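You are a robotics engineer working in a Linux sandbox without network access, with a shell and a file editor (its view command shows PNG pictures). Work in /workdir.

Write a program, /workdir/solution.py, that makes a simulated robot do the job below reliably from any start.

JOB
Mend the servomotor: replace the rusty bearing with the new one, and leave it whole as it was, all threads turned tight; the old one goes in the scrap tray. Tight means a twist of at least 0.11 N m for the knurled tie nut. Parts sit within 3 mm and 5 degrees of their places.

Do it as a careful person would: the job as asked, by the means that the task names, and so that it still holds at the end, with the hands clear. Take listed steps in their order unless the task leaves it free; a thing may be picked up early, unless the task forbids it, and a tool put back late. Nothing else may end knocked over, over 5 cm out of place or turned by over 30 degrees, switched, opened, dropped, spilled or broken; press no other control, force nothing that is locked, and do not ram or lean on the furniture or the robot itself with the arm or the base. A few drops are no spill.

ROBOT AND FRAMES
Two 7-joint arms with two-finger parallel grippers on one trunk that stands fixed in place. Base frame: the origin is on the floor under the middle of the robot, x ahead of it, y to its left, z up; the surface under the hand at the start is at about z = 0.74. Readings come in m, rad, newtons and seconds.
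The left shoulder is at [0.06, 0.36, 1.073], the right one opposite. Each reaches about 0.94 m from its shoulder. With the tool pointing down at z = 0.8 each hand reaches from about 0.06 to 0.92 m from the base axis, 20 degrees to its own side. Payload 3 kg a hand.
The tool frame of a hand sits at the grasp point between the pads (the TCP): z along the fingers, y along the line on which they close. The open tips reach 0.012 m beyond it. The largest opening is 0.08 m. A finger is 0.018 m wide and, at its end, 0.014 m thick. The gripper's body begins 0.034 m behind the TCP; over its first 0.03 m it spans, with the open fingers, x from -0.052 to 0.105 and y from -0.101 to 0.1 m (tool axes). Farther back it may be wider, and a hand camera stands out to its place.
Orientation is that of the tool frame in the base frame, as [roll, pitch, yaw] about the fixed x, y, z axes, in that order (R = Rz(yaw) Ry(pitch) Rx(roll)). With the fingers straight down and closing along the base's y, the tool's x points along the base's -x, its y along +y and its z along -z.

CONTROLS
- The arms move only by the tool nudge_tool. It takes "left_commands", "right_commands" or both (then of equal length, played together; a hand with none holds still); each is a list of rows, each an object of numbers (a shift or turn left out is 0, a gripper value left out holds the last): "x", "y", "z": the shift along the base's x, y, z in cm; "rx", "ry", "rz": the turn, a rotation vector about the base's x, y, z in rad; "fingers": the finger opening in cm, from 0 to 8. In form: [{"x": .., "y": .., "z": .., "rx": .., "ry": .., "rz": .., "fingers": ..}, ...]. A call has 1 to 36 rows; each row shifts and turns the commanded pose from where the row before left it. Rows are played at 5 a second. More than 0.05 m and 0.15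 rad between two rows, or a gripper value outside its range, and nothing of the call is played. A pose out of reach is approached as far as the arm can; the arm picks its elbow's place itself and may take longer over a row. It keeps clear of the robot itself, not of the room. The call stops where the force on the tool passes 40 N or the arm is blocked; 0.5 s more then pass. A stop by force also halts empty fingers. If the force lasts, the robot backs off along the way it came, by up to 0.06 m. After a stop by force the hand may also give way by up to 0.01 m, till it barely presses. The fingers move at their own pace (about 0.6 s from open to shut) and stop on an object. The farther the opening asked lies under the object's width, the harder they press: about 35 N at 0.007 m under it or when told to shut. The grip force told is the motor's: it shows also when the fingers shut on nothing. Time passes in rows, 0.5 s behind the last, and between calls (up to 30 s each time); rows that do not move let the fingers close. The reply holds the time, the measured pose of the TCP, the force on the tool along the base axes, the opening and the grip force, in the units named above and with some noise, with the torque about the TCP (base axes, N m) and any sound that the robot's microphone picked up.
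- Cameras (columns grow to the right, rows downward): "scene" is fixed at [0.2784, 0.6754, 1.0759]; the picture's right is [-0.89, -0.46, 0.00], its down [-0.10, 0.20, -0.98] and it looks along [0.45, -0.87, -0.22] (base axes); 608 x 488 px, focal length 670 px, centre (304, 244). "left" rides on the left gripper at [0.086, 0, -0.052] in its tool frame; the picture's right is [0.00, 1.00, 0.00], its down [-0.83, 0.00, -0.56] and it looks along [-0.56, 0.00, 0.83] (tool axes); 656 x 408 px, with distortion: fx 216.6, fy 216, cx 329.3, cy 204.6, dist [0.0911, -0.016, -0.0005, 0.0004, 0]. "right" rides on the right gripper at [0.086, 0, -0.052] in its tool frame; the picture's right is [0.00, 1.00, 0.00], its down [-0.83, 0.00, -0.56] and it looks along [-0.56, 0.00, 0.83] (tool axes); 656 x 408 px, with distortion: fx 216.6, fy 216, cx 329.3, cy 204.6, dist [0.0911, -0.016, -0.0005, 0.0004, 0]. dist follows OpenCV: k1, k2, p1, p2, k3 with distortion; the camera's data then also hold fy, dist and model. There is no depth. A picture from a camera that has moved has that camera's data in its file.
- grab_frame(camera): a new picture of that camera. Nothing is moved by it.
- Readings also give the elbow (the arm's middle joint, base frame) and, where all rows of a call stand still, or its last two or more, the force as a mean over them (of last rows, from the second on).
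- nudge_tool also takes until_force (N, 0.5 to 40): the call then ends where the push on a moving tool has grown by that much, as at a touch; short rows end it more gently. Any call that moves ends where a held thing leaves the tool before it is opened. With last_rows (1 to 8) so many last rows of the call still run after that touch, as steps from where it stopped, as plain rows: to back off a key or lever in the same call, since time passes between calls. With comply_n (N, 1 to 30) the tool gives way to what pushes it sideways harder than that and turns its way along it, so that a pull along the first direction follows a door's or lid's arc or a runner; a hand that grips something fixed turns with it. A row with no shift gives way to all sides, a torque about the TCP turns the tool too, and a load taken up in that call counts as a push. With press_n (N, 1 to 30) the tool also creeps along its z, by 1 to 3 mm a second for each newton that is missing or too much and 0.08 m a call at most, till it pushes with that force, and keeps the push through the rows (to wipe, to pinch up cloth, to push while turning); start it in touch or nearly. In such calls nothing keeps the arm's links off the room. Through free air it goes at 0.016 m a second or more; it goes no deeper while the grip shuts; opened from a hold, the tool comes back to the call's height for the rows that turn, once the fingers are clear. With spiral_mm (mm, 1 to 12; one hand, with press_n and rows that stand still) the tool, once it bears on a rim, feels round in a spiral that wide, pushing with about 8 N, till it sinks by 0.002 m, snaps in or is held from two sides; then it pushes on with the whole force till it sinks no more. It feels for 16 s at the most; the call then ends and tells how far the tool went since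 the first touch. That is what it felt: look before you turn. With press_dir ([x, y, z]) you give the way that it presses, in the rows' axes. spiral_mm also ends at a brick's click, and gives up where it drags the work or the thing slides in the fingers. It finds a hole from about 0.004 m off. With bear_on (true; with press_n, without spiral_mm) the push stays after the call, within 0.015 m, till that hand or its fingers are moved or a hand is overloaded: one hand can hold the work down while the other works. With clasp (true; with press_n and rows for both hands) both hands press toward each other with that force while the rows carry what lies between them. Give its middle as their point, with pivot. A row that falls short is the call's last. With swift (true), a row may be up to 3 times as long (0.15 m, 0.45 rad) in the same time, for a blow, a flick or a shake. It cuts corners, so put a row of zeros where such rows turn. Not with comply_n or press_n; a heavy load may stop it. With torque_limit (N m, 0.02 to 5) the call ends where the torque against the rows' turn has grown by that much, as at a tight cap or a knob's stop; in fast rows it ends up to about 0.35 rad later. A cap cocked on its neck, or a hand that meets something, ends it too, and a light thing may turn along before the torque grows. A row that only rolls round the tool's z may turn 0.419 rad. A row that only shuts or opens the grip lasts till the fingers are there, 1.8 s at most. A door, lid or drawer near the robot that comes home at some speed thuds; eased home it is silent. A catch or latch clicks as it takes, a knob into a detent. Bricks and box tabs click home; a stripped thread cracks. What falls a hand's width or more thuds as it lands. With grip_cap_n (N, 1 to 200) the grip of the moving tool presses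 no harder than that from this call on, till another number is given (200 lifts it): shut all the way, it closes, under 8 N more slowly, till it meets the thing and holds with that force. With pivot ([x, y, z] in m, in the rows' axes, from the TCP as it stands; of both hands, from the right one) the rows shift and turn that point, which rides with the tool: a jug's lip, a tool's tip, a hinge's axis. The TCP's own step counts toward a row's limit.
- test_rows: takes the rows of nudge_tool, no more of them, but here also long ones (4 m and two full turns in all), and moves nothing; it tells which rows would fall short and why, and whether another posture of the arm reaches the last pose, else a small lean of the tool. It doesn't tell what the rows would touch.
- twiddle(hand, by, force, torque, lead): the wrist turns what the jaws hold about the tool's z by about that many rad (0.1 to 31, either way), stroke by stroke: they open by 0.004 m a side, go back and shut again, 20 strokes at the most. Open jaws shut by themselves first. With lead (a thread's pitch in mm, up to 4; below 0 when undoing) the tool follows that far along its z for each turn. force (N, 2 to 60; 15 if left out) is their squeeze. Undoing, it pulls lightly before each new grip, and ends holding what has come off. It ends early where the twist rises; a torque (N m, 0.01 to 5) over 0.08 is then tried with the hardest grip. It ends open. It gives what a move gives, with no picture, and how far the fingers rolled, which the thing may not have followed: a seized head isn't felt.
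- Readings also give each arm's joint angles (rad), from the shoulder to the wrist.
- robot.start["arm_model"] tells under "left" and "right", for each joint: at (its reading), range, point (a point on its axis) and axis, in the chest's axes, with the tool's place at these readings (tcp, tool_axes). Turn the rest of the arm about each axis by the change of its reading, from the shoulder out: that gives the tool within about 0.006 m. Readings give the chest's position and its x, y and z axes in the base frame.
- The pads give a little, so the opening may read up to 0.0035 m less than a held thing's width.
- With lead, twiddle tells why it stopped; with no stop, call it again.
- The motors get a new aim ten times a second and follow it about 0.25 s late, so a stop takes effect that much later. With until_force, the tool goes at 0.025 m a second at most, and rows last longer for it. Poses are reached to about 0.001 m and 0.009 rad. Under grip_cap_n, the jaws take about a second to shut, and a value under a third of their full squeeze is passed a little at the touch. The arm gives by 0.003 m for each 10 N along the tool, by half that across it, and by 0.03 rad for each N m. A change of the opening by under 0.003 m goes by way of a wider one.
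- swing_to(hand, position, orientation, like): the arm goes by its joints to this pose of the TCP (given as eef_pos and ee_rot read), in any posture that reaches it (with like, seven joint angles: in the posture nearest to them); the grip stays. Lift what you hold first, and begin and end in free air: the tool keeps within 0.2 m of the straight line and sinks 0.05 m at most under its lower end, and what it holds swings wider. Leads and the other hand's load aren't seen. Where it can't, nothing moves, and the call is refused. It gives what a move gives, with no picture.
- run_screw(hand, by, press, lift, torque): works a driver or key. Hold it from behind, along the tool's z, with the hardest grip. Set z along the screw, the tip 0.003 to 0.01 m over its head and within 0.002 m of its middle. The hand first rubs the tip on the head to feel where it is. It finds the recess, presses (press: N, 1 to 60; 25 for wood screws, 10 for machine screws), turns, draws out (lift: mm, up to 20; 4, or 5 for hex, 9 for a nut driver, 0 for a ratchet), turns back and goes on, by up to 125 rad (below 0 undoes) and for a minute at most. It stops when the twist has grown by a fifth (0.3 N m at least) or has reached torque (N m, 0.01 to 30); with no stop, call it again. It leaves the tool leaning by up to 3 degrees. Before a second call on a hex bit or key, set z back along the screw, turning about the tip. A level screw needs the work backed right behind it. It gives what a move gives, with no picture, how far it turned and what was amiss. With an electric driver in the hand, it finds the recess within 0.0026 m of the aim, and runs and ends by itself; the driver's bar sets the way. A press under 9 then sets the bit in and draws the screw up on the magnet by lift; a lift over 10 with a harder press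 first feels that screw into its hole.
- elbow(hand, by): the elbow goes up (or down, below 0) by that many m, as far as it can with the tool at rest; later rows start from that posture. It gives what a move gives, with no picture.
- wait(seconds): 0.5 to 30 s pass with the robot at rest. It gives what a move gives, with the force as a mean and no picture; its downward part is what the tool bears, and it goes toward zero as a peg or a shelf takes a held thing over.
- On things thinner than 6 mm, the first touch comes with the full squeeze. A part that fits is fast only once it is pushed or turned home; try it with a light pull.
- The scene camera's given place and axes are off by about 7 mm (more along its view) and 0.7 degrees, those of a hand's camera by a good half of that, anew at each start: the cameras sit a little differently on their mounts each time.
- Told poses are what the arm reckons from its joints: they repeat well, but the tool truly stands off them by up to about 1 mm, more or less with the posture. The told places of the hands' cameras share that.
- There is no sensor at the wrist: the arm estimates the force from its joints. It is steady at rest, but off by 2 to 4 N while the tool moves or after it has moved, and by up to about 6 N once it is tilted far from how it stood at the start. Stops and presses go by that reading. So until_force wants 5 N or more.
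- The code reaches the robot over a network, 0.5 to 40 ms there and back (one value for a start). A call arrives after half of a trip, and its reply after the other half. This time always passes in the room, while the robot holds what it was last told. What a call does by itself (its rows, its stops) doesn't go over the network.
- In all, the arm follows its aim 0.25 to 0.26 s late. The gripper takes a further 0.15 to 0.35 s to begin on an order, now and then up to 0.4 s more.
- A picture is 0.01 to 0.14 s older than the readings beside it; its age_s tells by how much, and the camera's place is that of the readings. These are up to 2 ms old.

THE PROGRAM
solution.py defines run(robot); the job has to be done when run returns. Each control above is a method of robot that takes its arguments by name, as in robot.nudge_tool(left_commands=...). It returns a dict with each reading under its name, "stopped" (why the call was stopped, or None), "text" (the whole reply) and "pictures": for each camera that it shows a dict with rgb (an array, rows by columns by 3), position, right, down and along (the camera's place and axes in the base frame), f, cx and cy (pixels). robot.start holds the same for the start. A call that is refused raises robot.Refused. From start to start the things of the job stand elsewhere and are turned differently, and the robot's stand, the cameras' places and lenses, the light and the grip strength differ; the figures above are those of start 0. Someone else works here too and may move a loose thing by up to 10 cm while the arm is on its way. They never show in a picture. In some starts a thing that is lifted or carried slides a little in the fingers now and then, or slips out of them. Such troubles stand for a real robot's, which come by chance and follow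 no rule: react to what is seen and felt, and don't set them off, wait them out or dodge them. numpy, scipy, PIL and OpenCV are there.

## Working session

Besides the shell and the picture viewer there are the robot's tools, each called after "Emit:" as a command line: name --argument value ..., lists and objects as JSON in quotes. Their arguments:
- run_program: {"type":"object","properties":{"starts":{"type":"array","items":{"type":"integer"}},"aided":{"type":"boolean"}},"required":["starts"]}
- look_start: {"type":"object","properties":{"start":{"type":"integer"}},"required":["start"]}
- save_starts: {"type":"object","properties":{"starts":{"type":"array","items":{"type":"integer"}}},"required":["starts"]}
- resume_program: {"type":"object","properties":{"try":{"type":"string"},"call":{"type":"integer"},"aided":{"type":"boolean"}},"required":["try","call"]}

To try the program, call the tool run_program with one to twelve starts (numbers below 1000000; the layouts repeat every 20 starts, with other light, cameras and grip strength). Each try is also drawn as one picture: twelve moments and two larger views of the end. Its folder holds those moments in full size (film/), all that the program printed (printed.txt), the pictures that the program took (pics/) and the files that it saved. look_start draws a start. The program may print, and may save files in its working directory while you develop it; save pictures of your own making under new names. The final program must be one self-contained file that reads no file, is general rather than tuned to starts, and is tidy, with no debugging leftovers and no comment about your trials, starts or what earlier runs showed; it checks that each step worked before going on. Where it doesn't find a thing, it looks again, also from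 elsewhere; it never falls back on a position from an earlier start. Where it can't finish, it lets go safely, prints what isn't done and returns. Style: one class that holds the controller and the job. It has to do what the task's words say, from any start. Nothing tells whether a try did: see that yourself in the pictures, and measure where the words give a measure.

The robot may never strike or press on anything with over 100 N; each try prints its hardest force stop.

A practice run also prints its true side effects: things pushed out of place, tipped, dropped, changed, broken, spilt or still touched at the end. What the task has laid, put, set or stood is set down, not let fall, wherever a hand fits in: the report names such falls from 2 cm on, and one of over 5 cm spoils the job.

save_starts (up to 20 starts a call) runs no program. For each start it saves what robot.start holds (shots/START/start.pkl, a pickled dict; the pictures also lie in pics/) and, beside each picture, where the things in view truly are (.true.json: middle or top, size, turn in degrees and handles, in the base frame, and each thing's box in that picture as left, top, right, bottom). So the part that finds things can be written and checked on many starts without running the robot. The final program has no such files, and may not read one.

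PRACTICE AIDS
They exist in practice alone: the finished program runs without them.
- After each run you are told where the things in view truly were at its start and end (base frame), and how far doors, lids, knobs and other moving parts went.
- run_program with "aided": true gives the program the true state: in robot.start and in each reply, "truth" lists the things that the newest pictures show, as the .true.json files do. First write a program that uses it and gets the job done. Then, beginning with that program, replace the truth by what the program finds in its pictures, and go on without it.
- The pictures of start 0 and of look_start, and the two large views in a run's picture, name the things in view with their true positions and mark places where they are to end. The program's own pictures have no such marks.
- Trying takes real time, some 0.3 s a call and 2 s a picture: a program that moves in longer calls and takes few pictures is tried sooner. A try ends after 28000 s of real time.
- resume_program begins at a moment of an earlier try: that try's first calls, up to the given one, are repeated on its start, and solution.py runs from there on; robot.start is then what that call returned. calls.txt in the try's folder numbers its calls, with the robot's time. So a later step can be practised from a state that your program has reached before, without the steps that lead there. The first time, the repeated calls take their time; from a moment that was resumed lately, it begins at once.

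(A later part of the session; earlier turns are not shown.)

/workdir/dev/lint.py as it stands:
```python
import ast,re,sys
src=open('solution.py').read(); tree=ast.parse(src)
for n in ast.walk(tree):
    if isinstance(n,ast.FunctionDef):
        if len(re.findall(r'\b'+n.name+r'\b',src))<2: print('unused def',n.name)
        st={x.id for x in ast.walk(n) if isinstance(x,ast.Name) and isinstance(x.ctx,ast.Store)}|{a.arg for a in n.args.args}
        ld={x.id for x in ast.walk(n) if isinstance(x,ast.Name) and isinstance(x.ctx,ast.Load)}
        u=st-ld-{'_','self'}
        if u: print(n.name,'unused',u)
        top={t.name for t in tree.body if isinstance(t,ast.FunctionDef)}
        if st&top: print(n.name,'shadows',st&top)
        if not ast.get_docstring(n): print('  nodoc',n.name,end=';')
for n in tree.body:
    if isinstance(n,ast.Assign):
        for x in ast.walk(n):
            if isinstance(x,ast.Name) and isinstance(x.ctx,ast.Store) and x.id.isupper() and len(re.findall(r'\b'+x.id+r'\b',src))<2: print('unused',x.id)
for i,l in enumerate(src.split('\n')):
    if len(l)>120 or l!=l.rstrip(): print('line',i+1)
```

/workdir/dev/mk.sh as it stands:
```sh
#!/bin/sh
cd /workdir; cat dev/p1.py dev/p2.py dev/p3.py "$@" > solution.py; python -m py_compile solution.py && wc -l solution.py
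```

```bash
cd /workdir; cat dev/resume.py; python - <<'E'
import difflib
def load(p):
    L=[l.split() for l in open(p)]
    t=[float(l[1]) for l in L]; d=[t[0]]+[b-a for a,b in zip(t,t[1:])]
    return [(int(l[0]),l[3],round(x,1),float(l[1]),' '.join(l[4:])) for l,x in zip(L,d)]
a=load('runs/032_start562054/calls.txt'); b=load('runs/033_start562054/calls.txt')
def segs(a):
    out=[[]]
    for c in a:
        out[-1].append(c)
        if c[1]=='grab_frame': out.append([])
    return out
A,B=segs(a),segs(b)
print(len(A),len(B))
for i,(x,y) in enumerate(zip(A,B)):
    if len(x)!=len(y) or (x and abs(sum(c[2] for c in x)-sum(c[2] for c in y))>1.5):
        print(i, x[0][0], len(x), len(y)); print('  A',[(c[2]) for c in x]); print('  B',[(c[2]) for c in y])
E
```

```text
# usage: resume.py RUNDIR VIEWNUMBER snippetfile  -> writes solution.py, prints the call to resume at
import sys,glob,pickle,base64
run,k,snip=sys.argv[1],int(sys.argv[2]),sys.argv[3]
d=pickle.load(open(glob.glob(f'runs/{run}/v{k:03d}_*.pkl')[0],'rb')); m=d['model']; m['hand']=d['hand']
grabs=[int(l.split()[0]) for l in open(f'runs/{run}/calls.txt') if 'grab_frame' in l]
src=''.join(open(f'dev/{p}.py').read() for p in ('p1','p2','p3','debug'))
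body=''.join('        '+l for l in open(snip))
src+=f'''
import base64
def run(robot):
    s = Debug(robot); s.__dict__.update(pickle.loads(base64.b64decode({base64.b64encode(pickle.dumps(m))!r})))
    try:
{body}
    except Exception: print(traceback.format_exc()[-900:])
    print('t', s.state['time'], 'looks', s.n)
'''
open('solution.py','w').write(src); compile(src,'s','exec'); print('call',grabs[k]-1,'held',m['held'])
52 52
17 67 52 52
  A [1.7, 1.9, 0.7, 2.5, 0.7, 1.1, 3.0, 1.6, 2.9, 0.7, 0.9, 2.9, 1.5, 3.1, 0.7, 1.1, 2.9, 1.1, 2.9, 0.7, 1.1, 3.0, 1.5, 3.0, 0.7, 1.1, 2.9, 1.1, 2.9, 0.7, 1.1, 2.9, 1.4, 2.9, 0.7, 1.1, 3.0, 1.9, 2.9, 0.7, 0.9, 2.9, 1.4, 2.9, 0.7, 1.1, 2.9, 1.5, 0.9, 2.8, 1.1, 0.0]
  B [1.4, 1.9, 0.7, 2.5, 0.7, 1.1, 2.9, 1.1, 3.0, 0.7, 0.9, 2.9, 1.1, 2.9, 0.7, 1.1, 2.9, 1.1, 2.9, 0.7, 0.9, 3.0, 0.9, 2.9, 0.7, 1.3, 2.9, 0.9, 3.0, 0.8, 1.1, 2.9, 1.5, 3.0, 0.7, 0.9, 2.9, 1.5, 3.0, 0.7, 1.1, 2.9, 1.5, 2.9, 0.7, 1.1, 2.9, 1.5, 0.9, 2.5, 1.1, 0.0]
35 278 11 8
  A [1.3, 2.1, 0.8, 0.8, 0.9, 1.1, 1.3, 1.2, 2.0, 1.1, 0.0]
  B [1.2, 1.9, 1.1, 1.3, 1.1, 2.1, 1.2, 0.0]
42 325 60 60
  A [1.1, 1.4, 1.3, 1.3, 0.7, 1.5, 3.9, 1.8, 7.7, 0.7, 1.5, 3.9, 1.1, 2.9, 0.7, 1.3, 2.9, 1.5, 2.9, 0.7, 1.5, 2.9, 1.1, 2.9, 0.7, 1.3, 2.9, 1.1, 2.9, 0.8, 1.4, 2.9, 1.1, 2.9, 0.8, 1.2, 3.0, 1.4, 2.9, 0.7, 1.3, 2.9, 1.4, 2.9, 0.7, 1.3, 2.9, 1.1, 1.7, 0.7, 1.1, 11.0, 1.2, 1.5, 0.7, 1.3, 1.1, 1.1, 1.3, 0.0]
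  B [1.1, 1.6, 1.1, 1.2, 0.8, 1.5, 3.8, 1.7, 2.9, 0.7, 1.5, 3.9, 1.8, 2.9, 0.7, 1.5, 2.9, 1.1, 2.9, 0.9, 1.3, 3.6, 1.9, 3.0, 0.7, 1.5, 2.9, 1.4, 2.9, 0.7, 1.3, 2.9, 1.5, 2.9, 0.7, 1.5, 2.9, 1.1, 2.9, 0.7, 1.3, 2.9, 1.3, 2.9, 0.7, 1.3, 2.9, 1.1, 1.7, 0.7, 1.1, 11.1, 1.2, 1.5, 0.7, 1.3, 1.1, 1.7, 1.3, 0.0]
49 484 5 5
  A [3.4, 1.8, 2.8, 1.1, 0.0]
  B [2.6, 1.1, 2.5, 1.1, 0.0]
```

```bash
cd /workdir; sed -n 330,336p runs/032_start562054/calls.txt; cat > solution.py <<'E'
def run(robot):
    print(robot.start['text'][:1500])
E
```

```text
330 472.2 s nudge_tool
331 476.1 s nudge_tool
332 477.9 s nudge_tool
333 485.6 s nudge_tool
334 486.3 s nudge_tool
335 487.8 s nudge_tool
336 491.7 s nudge_tool
```

Emit:
resume_program --try "032_start562054" --call 333

```text
start 562054: the program ran to its end; ended at 486 s after 0 calls; force stops 1, the hardest at 40 N; side effects: none; picture: runs/034_start562054/film.png
truly, at the start (base frame, m): motor service stand middle [0.578, 0.083, 0.785], turned -113.0 degrees; new bearing middle [0.62, 0.239, 0.758], turned -79.0 degrees; motor front cap middle [0.578, 0.083, 0.813], turned -113.0 degrees; knurled tie nut middle [0.609, 0.095, 0.831], turned -113.0 degrees; knurled tie nut middle [0.547, 0.07, 0.831], turned -113.0 degrees; belt pulley middle [0.578, 0.083, 0.837], turned -113.0 degrees; scrap tray top [0.665, -0.211, 0.744], turned -69.0 degrees; scrap tray middle [0.665, -0.211, 0.752], turned -69.0 degrees; motor parts board middle [0.666, 0.319, 0.75], turned -79.0 degrees; blue shop towel middle [0.619, 0.582, 0.756], its own corners [[0.639, 0.569, 0.741], [0.676, 0.634, 0.756], [0.671, 0.625, 0.763], [0.545, 0.496, 0.741]], 27% lying open; servomotor leaflet middle [0.943, 0.044, 0.873],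 turned -93.0 degrees
truly, at the end (base frame, m): motor service stand middle [0.578, 0.083, 0.785], turned -113.0 degrees; motor rotor middle [0.578, 0.083, 0.801], turned -113.0 degrees; new bearing middle [0.578, 0.083, 0.809], turned -96.0 degrees; motor front cap middle [0.578, 0.083, 0.813], turned -113.0 degrees; knurled tie nut middle [0.689, 0.359, 0.758], turned 175.0 degrees; knurled tie nut middle [0.547, 0.07, 0.836], turned -92.0 degrees; belt pulley middle [0.643, 0.278, 0.758], turned -92.0 degrees; rusty bearing middle [0.665, -0.21, 0.747], turned -113.0 degrees; scrap tray top [0.665, -0.21, 0.744], turned -69.0 degrees; motor parts board middle [0.666, 0.319, 0.75], turned -79.0 degrees; scrap tray middle [0.665, -0.21, 0.752], turned -69.0 degrees; servomotor leaflet middle [0.943, 0.044, 0.873], turned -93.0 degrees
time: 485.6
left_eef_pos: [0.5467, 0.0704, 0.84]
left_ee_rot: [3.136, -0.003, -2.007]
left_force: [-0.9, 1.2, 1.7]
left_moment: [-0.12, 0.02, -0.06]
left_grip_width: 0.0244
left_grasp_force: 0.0
left_joint angles: [0.696, 0.426, -0.155, 2.155, 0.126, 0.572, 1.583]
left_elbow: [0.2249, 0.2389, 1.327]
right_eef_pos: [0.4701, -0.3999, 1.0094]
right_ee_rot: [3.14, -0.004, -3.14]
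right_force: [1.7, 0.8, -0.8]
right_moment: [-0.12, 0.11, 0.01]
right_grip_width: 0.029
right_grasp_force: 0.1
right_joint angles: [-0.78, -0.414, 0.677, 2.58, 0.323, 0.922, -0.349]
right_elbow: [0.0479, -0.275, 1.3881]
left joints allow a turn about the tool's z of: [5.934, -1.047]
chest position: [-0.0, 0.0001, 1.0728]
chest axes: [[1.0, 0.0, 0.0], [0.0, 1.0, 0.0], [0.0, 0.0, 1.0]]
stops so far: 1, the hardest at 40 N
```

Emit:
resume_program --try "032_start562054" --call 332

```text
start 562054: the program ran to its end; ended at 478 s after 0 calls; force stops 1, the hardest at 40 N; side effects: none; picture: runs/035_start562054/film.png
truly, at the start (base frame, m): motor service stand middle [0.578, 0.083, 0.785], turned -113.0 degrees; new bearing middle [0.62, 0.239, 0.758], turned -79.0 degrees; motor front cap middle [0.578, 0.083, 0.813], turned -113.0 degrees; knurled tie nut middle [0.609, 0.095, 0.831], turned -113.0 degrees; knurled tie nut middle [0.547, 0.07, 0.831], turned -113.0 degrees; belt pulley middle [0.578, 0.083, 0.837], turned -113.0 degrees; scrap tray top [0.665, -0.211, 0.744], turned -69.0 degrees; scrap tray middle [0.665, -0.211, 0.752], turned -69.0 degrees; motor parts board middle [0.666, 0.319, 0.75], turned -79.0 degrees; blue shop towel middle [0.619, 0.582, 0.756], its own corners [[0.639, 0.569, 0.741], [0.676, 0.634, 0.756], [0.671, 0.625, 0.763], [0.545, 0.496, 0.741]], 27% lying open; servomotor leaflet middle [0.943, 0.044, 0.873], turned -93.0 degrees
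truly, at the end (base frame, m): motor service stand middle [0.578, 0.083, 0.785], turned -113.0 degrees; motor rotor middle [0.578, 0.083, 0.801], turned -113.0 degrees; new bearing middle [0.578, 0.083, 0.809], turned -96.0 degrees; motor front cap middle [0.578, 0.083, 0.813], turned -113.0 degrees; knurled tie nut middle [0.689, 0.359, 0.758], turned 175.0 degrees; knurled tie nut middle [0.547, 0.07, 0.836], turned -92.0 degrees; belt pulley middle [0.643, 0.278, 0.758], turned -92.0 degrees; rusty bearing middle [0.665, -0.21, 0.747], turned -113.0 degrees; scrap tray top [0.665, -0.21, 0.744], turned -69.0 degrees; motor parts board middle [0.666, 0.319, 0.75], turned -79.0 degrees; scrap tray middle [0.665, -0.21, 0.752], turned -69.0 degrees; servomotor leaflet middle [0.943, 0.044, 0.873], turned -93.0 degrees
time: 477.9
left_eef_pos: [0.5459, 0.0709, 0.841]
left_ee_rot: [-3.14, -0.002, -0.651]
left_force: [-1.4, -0.2, 0.1]
left_mean force: [-1.52, -0.18, -0.07]
left_moment: [-0.03, -0.01, -0.21]
left_grip_width: 0.0244
left_grasp_force: 0.0
left_joint angles: [-0.19, 0.553, 0.716, 2.135, -0.6, 0.66, -2.85]
left_elbow: [0.2851, 0.348, 1.309]
right_eef_pos: [0.47, -0.3999, 1.0095]
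right_ee_rot: [3.14, -0.003, -3.14]
right_force: [0.8, 0.4, 0.1]
right_mean force: [0.9, 0.37, 0.22]
right_moment: [0.02, 0.07, 0.08]
right_grip_width: 0.029
right_grasp_force: 0.1
right_joint angles: [-0.78, -0.414, 0.677, 2.58, 0.325, 0.922, -0.351]
right_elbow: [0.048, -0.275, 1.388]
left joints allow a turn about the tool's z of: [1.047, -5.934]
chest position: [-0.0, 0.0001, 1.0728]
chest axes: [[1.0, 0.0, 0.0], [0.0, 1.0, 0.0], [0.0, 0.0, 1.0]]
stops so far: 1, the hardest at 40 N
```

Emit:
resume_program --try "032_start562054" --call 331

```text
start 562054: the program ran to its end; ended at 476 s after 0 calls; force stops 1, the hardest at 40 N; side effects: mr nut1 is still touched; picture: runs/036_start562054/film.png
truly, at the start (base frame, m): motor service stand middle [0.578, 0.083, 0.785], turned -113.0 degrees; new bearing middle [0.62, 0.239, 0.758], turned -79.0 degrees; motor front cap middle [0.578, 0.083, 0.813], turned -113.0 degrees; knurled tie nut middle [0.609, 0.095, 0.831], turned -113.0 degrees; knurled tie nut middle [0.547, 0.07, 0.831], turned -113.0 degrees; belt pulley middle [0.578, 0.083, 0.837], turned -113.0 degrees; scrap tray top [0.665, -0.211, 0.744], turned -69.0 degrees; scrap tray middle [0.665, -0.211, 0.752], turned -69.0 degrees; motor parts board middle [0.666, 0.319, 0.75], turned -79.0 degrees; blue shop towel middle [0.619, 0.582, 0.756], its own corners [[0.639, 0.569, 0.741], [0.676, 0.634, 0.756], [0.671, 0.625, 0.763], [0.545, 0.496, 0.741]], 27% lying open; servomotor leaflet middle [0.943, 0.044, 0.873], turned -93.0 degrees
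truly, at the end (base frame, m): motor service stand middle [0.578, 0.083, 0.785], turned -113.0 degrees; motor rotor middle [0.578, 0.083, 0.801], turned -113.0 degrees; new bearing middle [0.578, 0.083, 0.809], turned -96.0 degrees; motor front cap middle [0.578, 0.083, 0.813], turned -113.0 degrees; knurled tie nut middle [0.689, 0.359, 0.758], turned 175.0 degrees; knurled tie nut middle [0.547, 0.07, 0.836], turned -92.0 degrees; belt pulley middle [0.643, 0.278, 0.758], turned -92.0 degrees; rusty bearing middle [0.665, -0.21, 0.747], turned -113.0 degrees; scrap tray top [0.665, -0.21, 0.744], turned -69.0 degrees; motor parts board middle [0.666, 0.319, 0.75], turned -79.0 degrees; scrap tray middle [0.665, -0.21, 0.752], turned -69.0 degrees; servomotor leaflet middle [0.943, 0.044, 0.873], turned -93.0 degrees
time: 476.1
left_eef_pos: [0.5459, 0.0709, 0.841]
left_ee_rot: [-3.14, 0.0, -0.649]
left_force: [-6.1, 2.0, 3.1]
left_moment: [0.0, -0.03, -0.08]
left_grip_width: 0.0162
left_grasp_force: 10.8
left_joint angles: [-0.19, 0.553, 0.716, 2.133, -0.6, 0.661, -2.848]
left_elbow: [0.2849, 0.3479, 1.309]
right_eef_pos: [0.47, -0.3998, 1.0095]
right_ee_rot: [3.14, -0.004, -3.14]
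right_force: [0.7, -0.2, 0.1]
right_moment: [0.04, 0.06, 0.06]
right_grip_width: 0.029
right_grasp_force: 0.1
right_joint angles: [-0.78, -0.414, 0.677, 2.58, 0.325, 0.922, -0.351]
right_elbow: [0.0479, -0.275, 1.3881]
left joints allow a turn about the tool's z of: [1.047, -5.934]
chest position: [-0.0002, 0.0002, 1.0728]
chest axes: [[1.0, 0.0001, 0.0002], [-0.0001, 1.0, -0.0001], [-0.0002, 0.0001, 1.0]]
stops so far: 1, the hardest at 40 N
```

Emit:
resume_program --try "032_start562054" --call 282

```text
start 562054: the program ran to its end; ended at 413 s after 0 calls; force stops 1, the hardest at 40 N; side effects: none; picture: runs/037_start562054/film.png
truly, at the start (base frame, m): motor service stand middle [0.578, 0.083, 0.785], turned -113.0 degrees; new bearing middle [0.62, 0.239, 0.758], turned -79.0 degrees; motor front cap middle [0.578, 0.083, 0.813], turned -113.0 degrees; knurled tie nut middle [0.609, 0.095, 0.831], turned -113.0 degrees; knurled tie nut middle [0.547, 0.07, 0.831], turned -113.0 degrees; belt pulley middle [0.578, 0.083, 0.837], turned -113.0 degrees; scrap tray top [0.665, -0.211, 0.744], turned -69.0 degrees; scrap tray middle [0.665, -0.211, 0.752], turned -69.0 degrees; motor parts board middle [0.666, 0.319, 0.75], turned -79.0 degrees; blue shop towel middle [0.619, 0.582, 0.756], its own corners [[0.639, 0.569, 0.741], [0.676, 0.634, 0.756], [0.671, 0.625, 0.763], [0.545, 0.496, 0.741]], 27% lying open; servomotor leaflet middle [0.943, 0.044, 0.873], turned -93.0 degrees
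truly, at the end (base frame, m): motor service stand middle [0.578, 0.083, 0.785], turned -113.0 degrees; motor rotor middle [0.578, 0.083, 0.801], turned -113.0 degrees; new bearing middle [0.578, 0.083, 0.809], turned -96.0 degrees; preload spacer middle [0.58, 0.302, 0.752], turned -112.0 degrees; motor front cap middle [0.728, 0.285, 0.76], turned -79.0 degrees; knurled tie nut middle [0.689, 0.359, 0.758], turned 175.0 degrees; knurled tie nut middle [0.635, 0.349, 0.758], turned -173.0 degrees; belt pulley middle [0.643, 0.278, 0.758], turned -92.0 degrees; rusty bearing middle [0.665, -0.21, 0.747], turned -113.0 degrees; scrap tray top [0.665, -0.21, 0.744], turned -69.0 degrees; motor parts board middle [0.666, 0.319, 0.75], turned -79.0 degrees; blue shop towel middle [0.619, 0.582, 0.756], its own corners [[0.639, 0.569, 0.741], [0.676, 0.634, 0.756], [0.671, 0.625, 0.763], [0.545, 0.496, 0.741]], 27% lying open; scrap tray middle [0.665, -0.21, 0.752], turned -69.0 degrees; yellow duster middle [0.888, 0.593, 0.754], its own corners [[0.79, 0.525, 0.754], [0.797, 0.595, 0.745], [0.997, 0.629, 0.741], [0.9, 0.528, 0.742]], 34% lying open; servomotor leaflet middle [0.943, 0.044, 0.873], turned -93.0 degrees
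time: 413.1
left_eef_pos: [0.5781, 0.3016, 0.7618]
left_ee_rot: [-3.142, -0.005, 2.96]
left_force: [-2.2, -1.3, 0.5]
left_moment: [0.05, -0.09, -0.28]
left_grip_width: 0.0293
left_grasp_force: 0.0
left_joint angles: [0.208, 0.529, -0.079, 2.279, 0.12, 0.342, -0.155]
left_elbow: [0.2869, 0.3189, 1.304]
right_eef_pos: [0.4701, -0.4, 1.0094]
right_ee_rot: [3.14, -0.004, -3.14]
right_force: [0.4, 0.1, -1.0]
right_moment: [0.03, 0.09, -0.1]
right_grip_width: 0.029
right_grasp_force: 0.1
right_joint angles: [-0.782, -0.415, 0.679, 2.58, 0.325, 0.922, -0.351]
right_elbow: [0.0479, -0.275, 1.3881]
left joints allow a turn about the tool's z of: [4.363, -2.793]
chest position: [-0.0, 0.0001, 1.0728]
chest axes: [[1.0, 0.0, 0.0], [0.0, 1.0, 0.0], [0.0, 0.0, 1.0]]
stops so far: 1, the hardest at 40 N
```

```bash
cd /workdir; sed -n 270,331p runs/032_start562054/calls.txt | tr '\n' ';'; echo; grep -n "LOOK v03[3-6]" runs/033_start562054/log.txt; awk '/LOOK v034/,/LOOK v035/' runs/033_start562054/log.txt | cut -c1-220
```

```text
270 401.2 s nudge_tool;271 402.5 s nudge_tool;272 402.5 s grab_frame;273 403.5 s nudge_tool;274 404.2 s nudge_tool;275 406.1 s nudge_tool;276 407.2 s nudge_tool;277 407.2 s grab_frame;278 408.5 s nudge_tool;279 410.6 s nudge_tool;280 411.4 s nudge_tool;281 412.2 s nudge_tool;282 413.1 s nudge_tool;283 414.2 s nudge_tool;284 415.5 s nudge_tool;285 416.7 s nudge_tool;286 418.7 s nudge_tool;287 419.8 s nudge_tool;288 419.8 s grab_frame;289 420.8 s nudge_tool;290 424.0 s nudge_tool;291 425.1 s nudge_tool;292 426.4 s nudge_tool;293 426.4 s grab_frame;294 427.7 s nudge_tool;295 428.4 s nudge_tool;296 430.6 s nudge_tool;297 431.7 s nudge_tool;298 431.7 s grab_frame;299 433.0 s nudge_tool;300 435.1 s nudge_tool;301 436.7 s nudge_tool;302 438.0 s nudge_tool;303 439.1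 s nudge_tool;304 441.0 s nudge_tool;305 442.1 s nudge_tool;306 442.1 s grab_frame;307 443.2 s nudge_tool;308 447.5 s nudge_tool;309 448.6 s nudge_tool;310 449.9 s nudge_tool;311 449.9 s grab_frame;312 451.1 s nudge_tool;313 451.8 s nudge_tool;314 453.9 s nudge_tool;315 455.0 s nudge_tool;316 455.0 s grab_frame;317 456.2 s nudge_tool;318 458.4 s nudge_tool;319 459.4 s nudge_tool;320 460.8 s nudge_tool;321 461.7 s nudge_tool;322 463.8 s nudge_tool;323 464.9 s nudge_tool;324 464.9 s grab_frame;325 466.0 s nudge_tool;326 467.4 s nudge_tool;327 468.7 s nudge_tool;328 470.0 s nudge_tool;329 470.7 s nudge_tool;330 472.2 s nudge_tool;331 476.1 s nudge_tool;
325:LOOK v033_confirm_seated
334:LOOK v034_hover
344:LOOK v035_bring
351:LOOK v036_confirm_seated
LOOK v034_hover
   MATCH find spacer q=0.78 [576.3 301.  751.2] h=81 t=0 err=[-0.7  0.  -0.8] true yaw=-112.0 tilt=0
   PLAN spacer [576.3 301.  761.4] [-10.   0.] 0.029 crowd 0.0
pick  t=402.7 p=[576.4 301.1 796. ] e=[ 0.1  0.1 -0.2] yaw=-10 pitch=0 F=[-1.2, 0.6, 1.1] w=0.029 g=0.0 q7=-0.14  
pick {'until_force': 10} t=404.6 p=[576.7 301.  760.9] e=[ 0.4 -0.  -0.5] yaw=-10 pitch=0 F=[-0.6, 0.3, 1.2] w=0.029 g=0.1 q7=-0.152  
pick {'grip_cap_n': 200} t=405.7 p=[576.6 301.  760.8] e=[ 0.3 -0.  -0.6] yaw=-10 pitch=0 F=[-0.3, 0.3, 1.2] w=0.0148 g=28.9 q7=-0.159  
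pick {'until_force': 15} t=407.0 p=[576.8 301.  773.8] e=[ 0.5 -0.   0.4] yaw=-10 pitch=0 F=[-0.2, -0.2, -0.5] w=0.0148 g=29.3 q7=-0.154  
pick  t=408.1 p=[575.7 300.8 806.9] e=[-0.6 -0.2 -0.3] yaw=-10 pitch=0 F=[-2.0, 0.6, -1.3] w=0.0148 g=28.2 q7=-0.138  
bring  t=410.2 p=[577.5  81.9 884.2] e=[-0.3 -0.7  0. ] yaw=-8 pitch=-0 F=[-0.7, 1.6, -0.1] w=0.0148 g=28.8 q7=0.34  
bring  t=411.4 p=[577.6  82.7 870.5] e=[-0.2  0.1 -0.3] yaw=-8 pitch=-0 F=[-1.9, -0.2, 1.6] w=0.0148 g=28.2 q7=0.339  
LOOK v035_bring
```

Emit:
resume_program --try "032_start562054" --call 280

```text
start 562054: the program ran to its end; ended at 411 s after 0 calls; force stops 1, the hardest at 40 N; side effects: none; picture: runs/038_start562054/film.png
truly, at the start (base frame, m): motor service stand middle [0.578, 0.083, 0.785], turned -113.0 degrees; new bearing middle [0.62, 0.239, 0.758], turned -79.0 degrees; motor front cap middle [0.578, 0.083, 0.813], turned -113.0 degrees; knurled tie nut middle [0.609, 0.095, 0.831], turned -113.0 degrees; knurled tie nut middle [0.547, 0.07, 0.831], turned -113.0 degrees; belt pulley middle [0.578, 0.083, 0.837], turned -113.0 degrees; scrap tray top [0.665, -0.211, 0.744], turned -69.0 degrees; scrap tray middle [0.665, -0.211, 0.752], turned -69.0 degrees; motor parts board middle [0.666, 0.319, 0.75], turned -79.0 degrees; blue shop towel middle [0.619, 0.582, 0.756], its own corners [[0.639, 0.569, 0.741], [0.676, 0.634, 0.756], [0.671, 0.625, 0.763], [0.545, 0.496, 0.741]], 27% lying open; servomotor leaflet middle [0.943, 0.044, 0.873], turned -93.0 degrees
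truly, at the end (base frame, m): motor service stand middle [0.578, 0.083, 0.785], turned -113.0 degrees; motor rotor middle [0.578, 0.083, 0.801], turned -113.0 degrees; new bearing middle [0.578, 0.083, 0.809], turned -96.0 degrees; preload spacer middle [0.58, 0.302, 0.752], turned -112.0 degrees; motor front cap middle [0.728, 0.285, 0.76], turned -79.0 degrees; knurled tie nut middle [0.689, 0.359, 0.758], turned 175.0 degrees; knurled tie nut middle [0.635, 0.349, 0.758], turned -173.0 degrees; belt pulley middle [0.643, 0.278, 0.758], turned -92.0 degrees; rusty bearing middle [0.665, -0.21, 0.747], turned -113.0 degrees; scrap tray top [0.665, -0.21, 0.744], turned -69.0 degrees; motor parts board middle [0.666, 0.319, 0.75], turned -79.0 degrees; blue shop towel middle [0.619, 0.582, 0.756], its own corners [[0.639, 0.569, 0.741], [0.676, 0.634, 0.756], [0.671, 0.625, 0.763], [0.545, 0.496, 0.741]], 27% lying open; scrap tray middle [0.665, -0.21, 0.752], turned -69.0 degrees; yellow duster middle [0.888, 0.593, 0.754], its own corners [[0.79, 0.525, 0.754], [0.797, 0.595, 0.745], [0.997, 0.629, 0.741], [0.9, 0.528, 0.742]], 34% lying open; servomotor leaflet middle [0.943, 0.044, 0.873], turned -93.0 degrees
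time: 411.4
left_eef_pos: [0.5781, 0.3016, 0.7607]
left_ee_rot: [-3.142, -0.005, 2.96]
left_force: [-0.9, 1.8, 1.8]
left_mean force: [-2.41, -0.52, 4.13]
left_moment: [-0.26, 0.19, -0.19]
left_grip_width: 0.0232
left_grasp_force: 0.0
left_joint angles: [0.208, 0.531, -0.079, 2.278, 0.12, 0.34, -0.157]
left_elbow: [0.2871, 0.319, 1.304]
right_eef_pos: [0.4701, -0.4, 1.0094]
right_ee_rot: [3.14, -0.003, -3.14]
right_force: [0.3, 0.4, -1.1]
right_mean force: [0.18, 0.57, -0.67]
right_moment: [0.03, 0.07, 0.01]
right_grip_width: 0.029
right_grasp_force: 0.1
right_joint angles: [-0.782, -0.415, 0.679, 2.58, 0.325, 0.922, -0.351]
right_elbow: [0.048, -0.275, 1.388]
left joints allow a turn about the tool's z of: [4.363, -2.793]
chest position: [0.0001, 0.0001, 1.0728]
chest axes: [[1.0, 0.0, -0.0001], [0.0, 1.0, 0.0], [0.0001, 0.0, 1.0]]
stops so far: 1, the hardest at 40 N
stopped in row 1 (left hand): the force on the tool passed its limit at 40 N (the readings are from after the stop); the commanded pose is now the measured one
```

Emit:
resume_program --try "032_start562054" --call 279

```text
start 562054: the program ran to its end; ended at 411 s after 0 calls; force stops 0; side effects: none; picture: runs/039_start562054/film.png
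truly, at the start (base frame, m): motor service stand middle [0.578, 0.083, 0.785], turned -113.0 degrees; new bearing middle [0.62, 0.239, 0.758], turned -79.0 degrees; motor front cap middle [0.578, 0.083, 0.813], turned -113.0 degrees; knurled tie nut middle [0.609, 0.095, 0.831], turned -113.0 degrees; knurled tie nut middle [0.547, 0.07, 0.831], turned -113.0 degrees; belt pulley middle [0.578, 0.083, 0.837], turned -113.0 degrees; scrap tray top [0.665, -0.211, 0.744], turned -69.0 degrees; scrap tray middle [0.665, -0.211, 0.752], turned -69.0 degrees; motor parts board middle [0.666, 0.319, 0.75], turned -79.0 degrees; blue shop towel middle [0.619, 0.582, 0.756], its own corners [[0.639, 0.569, 0.741], [0.676, 0.634, 0.756], [0.671, 0.625, 0.763], [0.545, 0.496, 0.741]], 27% lying open; servomotor leaflet middle [0.943, 0.044, 0.873], turned -93.0 degrees
truly, at the end (base frame, m): motor service stand middle [0.578, 0.083, 0.785], turned -113.0 degrees; motor rotor middle [0.578, 0.083, 0.801], turned -113.0 degrees; new bearing middle [0.578, 0.083, 0.809], turned -96.0 degrees; preload spacer middle [0.579, 0.302, 0.752], turned -112.0 degrees; motor front cap middle [0.728, 0.285, 0.76], turned -79.0 degrees; knurled tie nut middle [0.689, 0.359, 0.758], turned 175.0 degrees; knurled tie nut middle [0.635, 0.349, 0.758], turned -173.0 degrees; belt pulley middle [0.643, 0.278, 0.758], turned -92.0 degrees; rusty bearing middle [0.665, -0.21, 0.747], turned -113.0 degrees; scrap tray top [0.665, -0.21, 0.744], turned -69.0 degrees; motor parts board middle [0.666, 0.319, 0.75], turned -79.0 degrees; blue shop towel middle [0.619, 0.582, 0.756], its own corners [[0.639, 0.569, 0.741], [0.676, 0.634, 0.756], [0.671, 0.625, 0.763], [0.545, 0.496, 0.741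]], 27% lying open; scrap tray middle [0.665, -0.21, 0.752], turned -69.0 degrees; yellow duster middle [0.888, 0.593, 0.754], its own corners [[0.79, 0.525, 0.754], [0.797, 0.595, 0.745], [0.997, 0.629, 0.741], [0.9, 0.528, 0.742]], 34% lying open; servomotor leaflet middle [0.943, 0.044, 0.873], turned -93.0 degrees
time: 410.6
left_eef_pos: [0.5782, 0.3015, 0.7607]
left_ee_rot: [-3.142, -0.005, 2.969]
left_force: [-1.7, -1.0, 2.7]
left_moment: [-0.06, 0.22, -0.25]
left_grip_width: 0.0287
left_grasp_force: 0.0
left_joint angles: [0.209, 0.532, -0.08, 2.278, 0.122, 0.342, -0.15]
left_elbow: [0.2869, 0.3179, 1.304]
right_eef_pos: [0.4701, -0.4, 1.0094]
right_ee_rot: [3.14, -0.004, -3.14]
right_force: [0.2, 0.7, -0.8]
right_moment: [-0.01, -0.02, -0.03]
right_grip_width: 0.029
right_grasp_force: 0.1
right_joint angles: [-0.784, -0.415, 0.679, 2.58, 0.325, 0.922, -0.351]
right_elbow: [0.0479, -0.275, 1.3881]
left joints allow a turn about the tool's z of: [4.363, -2.793]
chest position: [-0.0, 0.0001, 1.0728]
chest axes: [[1.0, 0.0, 0.0], [0.0, 1.0, 0.0], [0.0, 0.0, 1.0]]
```

```bash
cd /workdir; awk '$2>300 && $2<330' runs/032_start686138/calls.txt | tr '\n' ';'; echo; ls runs/032_start686138/pics | grep png | sed -n 20,34p | tr '\n' ' '; echo; awk '$2>330 && $2<352' runs/031_start301968/calls.txt | tr '\n' ';'; echo;  ls runs/031_start301968/pics | grep png | sed -n 24,36p | tr '\n' ' '
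```

```text
191 301.1 s nudge_tool;192 301.1 s grab_frame;193 302.4 s nudge_tool;194 304.9 s nudge_tool;195 306.5 s nudge_tool;196 307.8 s nudge_tool;197 309.1 s nudge_tool;198 311.3 s nudge_tool;199 312.4 s nudge_tool;200 312.4 s grab_frame;201 313.5 s nudge_tool;202 314.8 s nudge_tool;203 314.8 s grab_frame;204 315.8 s nudge_tool;205 317.8 s nudge_tool;206 318.9 s nudge_tool;207 318.9 s grab_frame;208 321.2 s nudge_tool;209 322.7 s nudge_tool;210 323.4 s nudge_tool;211 324.6 s nudge_tool;212 325.9 s nudge_tool;213 327.0 s nudge_tool;214 329.9 s nudge_tool;
080_left.png 142_left.png 150_left.png 154_left.png 213_left.png 220_left.png 226_left.png 234_left.png 237_left.png 242_left.png 251_left.png 256_left.png 258_left.png 263_left.png 272_left.png 
213 331.3 s nudge_tool;214 333.4 s nudge_tool;215 334.5 s nudge_tool;216 335.8 s nudge_tool;217 337.1 s nudge_tool;218 339.7 s nudge_tool;219 340.8 s nudge_tool;220 340.8 s grab_frame;221 341.9 s nudge_tool;222 343.1 s nudge_tool;223 343.1 s grab_frame;224 344.1 s nudge_tool;225 346.2 s nudge_tool;226 347.3 s nudge_tool;227 347.3 s grab_frame;228 349.5 s nudge_tool;229 351.3 s nudge_tool;
212_left.png 220_left.png 225_left.png 234_left.png 241_left.png 247_left.png 255_left.png 258_left.png 263_left.png 272_left.png 277_left.png 281_left.png 288_right.png 
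```

Emit:
resume_program --try "032_start686138" --call 202

```text
start 686138: the program ran to its end; ended at 315 s after 0 calls; force stops 0; side effects: mr front is still touched; picture: runs/040_start686138/film.png
truly, at the start (base frame, m): motor service stand middle [0.54, -0.081, 0.785], turned -151.0 degrees; new bearing middle [0.51, 0.199, 0.758], turned -112.0 degrees; motor front cap middle [0.54, -0.081, 0.813], turned -151.0 degrees; knurled tie nut middle [0.572, -0.09, 0.831], turned -151.0 degrees; knurled tie nut middle [0.508, -0.072, 0.831], turned -151.0 degrees; belt pulley middle [0.54, -0.081, 0.837], turned -151.0 degrees; scrap tray top [0.624, -0.309, 0.744], turned -95.0 degrees; scrap tray middle [0.624, -0.309, 0.752], turned -95.0 degrees; motor parts board middle [0.591, 0.242, 0.75], turned -112.0 degrees; servomotor leaflet middle [0.875, -0.053, 0.873], turned -85.0 degrees; blue shop towel middle [0.568, 0.482, 0.756], its own corners [[0.589, 0.47, 0.741], [0.626, 0.535, 0.756], [0.621, 0.525, 0.763], [0.495, 0.396, 0.741]], 27% lying open
truly, at the end (base frame, m): motor service stand middle [0.54, -0.082, 0.785], turned -150.0 degrees; motor rotor middle [0.54, -0.082, 0.801], turned -150.0 degrees; new bearing middle [0.51, 0.199, 0.758], turned -112.0 degrees; preload spacer middle [0.54, -0.082, 0.816], turned -150.0 degrees; motor front cap middle [0.625, 0.18, 0.778], turned 158.0 degrees; knurled tie nut middle [0.631, 0.263, 0.758], turned 150.0 degrees; knurled tie nut middle [0.581, 0.283, 0.758], turned 156.0 degrees; belt pulley middle [0.611, 0.207, 0.758], turned -152.0 degrees; rusty bearing middle [0.54, -0.082, 0.809], turned -150.0 degrees; scrap tray top [0.624, -0.309, 0.744], turned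 -95.0 degrees; motor parts board middle [0.591, 0.242, 0.75], turned -112.0 degrees; blue shop towel middle [0.568, 0.482, 0.756], its own corners [[0.589, 0.47, 0.741], [0.626, 0.535, 0.756], [0.621, 0.525, 0.763], [0.495, 0.396, 0.741]], 27% lying open; scrap tray middle [0.624, -0.309, 0.752], turned -95.0 degrees; servomotor leaflet middle [0.875, -0.053, 0.873], turned -85.0 degrees; yellow duster middle [0.838, 0.493, 0.754], its own corners [[0.74, 0.425, 0.754], [0.746, 0.495, 0.745], [0.947, 0.529, 0.741], [0.85, 0.428, 0.742]], 34% lying open
time: 314.8
left_eef_pos: [0.6253, 0.1796, 0.7829]
left_ee_rot: [-3.141, 0.002, 2.761]
left_force: [1.5, -1.2, -0.7]
left_moment: [0.05, 0.2, 0.14]
left_grip_width: 0.0578
left_grasp_force: 30.6
left_joint angles: [0.183, 0.609, 0.119, 2.032, -0.138, 0.508, 0.021]
left_elbow: [0.302, 0.3051, 1.285]
right_eef_pos: [0.4695, -0.4007, 1.01]
right_ee_rot: [-3.136, 0.0, 3.14]
right_force: [1.7, -0.1, -1.2]
right_moment: [0.08, 0.16, -0.02]
right_grip_width: 0.0799
right_grasp_force: 0.0
right_joint angles: [-0.764, -0.415, 0.663, 2.585, 0.312, 0.915, -0.339]
right_elbow: [0.0463, -0.2762, 1.388]
left joints allow a turn about the tool's z of: [4.189, -2.793]
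chest position: [0.0001, -0.0001, 1.0728]
chest axes: [[1.0, 0.0, 0.0], [0.0, 1.0, 0.0], [0.0, 0.0, 1.0]]
stopped in row 4 (left hand): the force on the tool changed by as much as was asked; the commanded pose now lies on the row's line, as far along as the tool got
```

Emit:
resume_program --try "031_start301968" --call 222

```text
start 301968: the program ran to its end; ended at 343 s after 0 calls; force stops 0; side effects: mr spacer is still touched; mr pulley is still touched; picture: runs/041_start301968/film.png
truly, at the start (base frame, m): motor service stand middle [0.672, -0.086, 0.785], turned -105.0 degrees; new bearing middle [0.606, 0.132, 0.758], turned -78.0 degrees; motor front cap middle [0.672, -0.086, 0.813], turned -105.0 degrees; knurled tie nut middle [0.701, -0.07, 0.831], turned -105.0 degrees; knurled tie nut middle [0.643, -0.103, 0.831], turned -105.0 degrees; belt pulley middle [0.672, -0.086, 0.837], turned -105.0 degrees; scrap tray top [0.667, -0.308, 0.744], turned -96.0 degrees; scrap tray middle [0.667, -0.308, 0.752], turned -96.0 degrees; motor parts board middle [0.65, 0.213, 0.75], turned -78.0 degrees; blue shop towel middle [0.619, 0.482, 0.756], its own corners [[0.639, 0.469, 0.741], [0.676, 0.534, 0.756], [0.671, 0.525, 0.763], [0.545, 0.396, 0.741]], 27% lying open
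truly, at the end (base frame, m): motor service stand middle [0.672, -0.087, 0.785], turned -105.0 degrees; motor rotor middle [0.672, -0.086, 0.801], turned -105.0 degrees; new bearing middle [0.606, 0.132, 0.758], turned -78.0 degrees; motor front cap middle [0.713, 0.18, 0.76], turned -78.0 degrees; knurled tie nut middle [0.673, 0.252, 0.758], turned -174.0 degrees; knurled tie nut middle [0.619, 0.242, 0.758], turned -164.0 degrees; belt pulley middle [0.574, 0.165, 0.758], turned -85.0 degrees; rusty bearing middle [0.672, -0.086, 0.809], turned -105.0 degrees; scrap tray top [0.667, -0.308, 0.744], turned -96.0 degrees; motor parts board middle [0.65, 0.213, 0.75], turned -78.0 degrees; blue shop towel middle [0.619, 0.482, 0.756], its own corners [[0.639, 0.469, 0.741], [0.676, 0.534, 0.756], [0.671, 0.525, 0.763], [0.545, 0.396, 0.741]], 27% lying open; scrap tray middle [0.667, -0.308, 0.752], turned -96.0 degrees; servomotor leaflet middle [0.926, -0.008, 0.873], turned -94.0 degrees; yellow duster middle [0.888, 0.493, 0.754], its own corners [[0.79, 0.425, 0.754], [0.797, 0.495, 0.745], [0.997, 0.529, 0.741], [0.9, 0.428, 0.742]], 34% lying open
time: 343.1
left_eef_pos: [0.5631, 0.1938, 0.7789]
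left_ee_rot: [3.14, 0.005, 2.993]
left_force: [0.1, -1.0, 1.4]
left_moment: [-0.08, -0.02, 0.08]
left_grip_width: 0.0143
left_grasp_force: 41.0
left_joint angles: [0.272, 0.494, 0.04, 2.269, -0.059, 0.375, 0.215]
left_elbow: [0.2731, 0.2968, 1.312]
right_eef_pos: [0.4703, -0.4001, 1.0093]
right_ee_rot: [-3.138, 0.002, 3.14]
right_force: [1.4, -0.7, -0.1]
right_moment: [0.05, 0.19, 0.0]
right_grip_width: 0.08
right_grasp_force: 0.1
right_joint angles: [-0.552, -0.363, 0.454, 2.59, 0.197, 0.888, -0.248]
right_elbow: [0.0421, -0.3071, 1.395]
left joints allow a turn about the tool's z of: [4.538, -2.618]
chest position: [-0.0, 0.0, 1.073]
chest axes: [[1.0, 0.0, 0.0], [0.0, 1.0, 0.0], [0.0, 0.0, 1.0]]
stopped in row 3 (left hand): the force on the tool changed by as much as was asked; the commanded pose now lies on the row's line, as far along as the tool got
```

```bash
cd /workdir; dev/mk.sh; md5sum solution.py dev/good_032.py; python dev/lint.py; grep -n -E "open\(|pickle|truth" solution.py
```

```text
1367 solution.py
5f26bab299f939dfec24bd99740f2bdb  solution.py
5f26bab299f939dfec24bd99740f2bdb  dev/good_032.py
  nodoc disc;  nodoc turned;  nodoc shifted;  nodoc to_world;  nodoc to_local;  nodoc heading;  nodoc tilt;  nodoc wrap;  nodoc circle;  nodoc sample;  nodoc run;unused def __init__
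  nodoc __init__;  nodoc side;  nodoc read;  nodoc tool;  nodoc seat;  nodoc where;  nodoc reaches;  nodoc look;  nodoc lies_on;  nodoc run;  nodoc moved;  nodoc misses;
```

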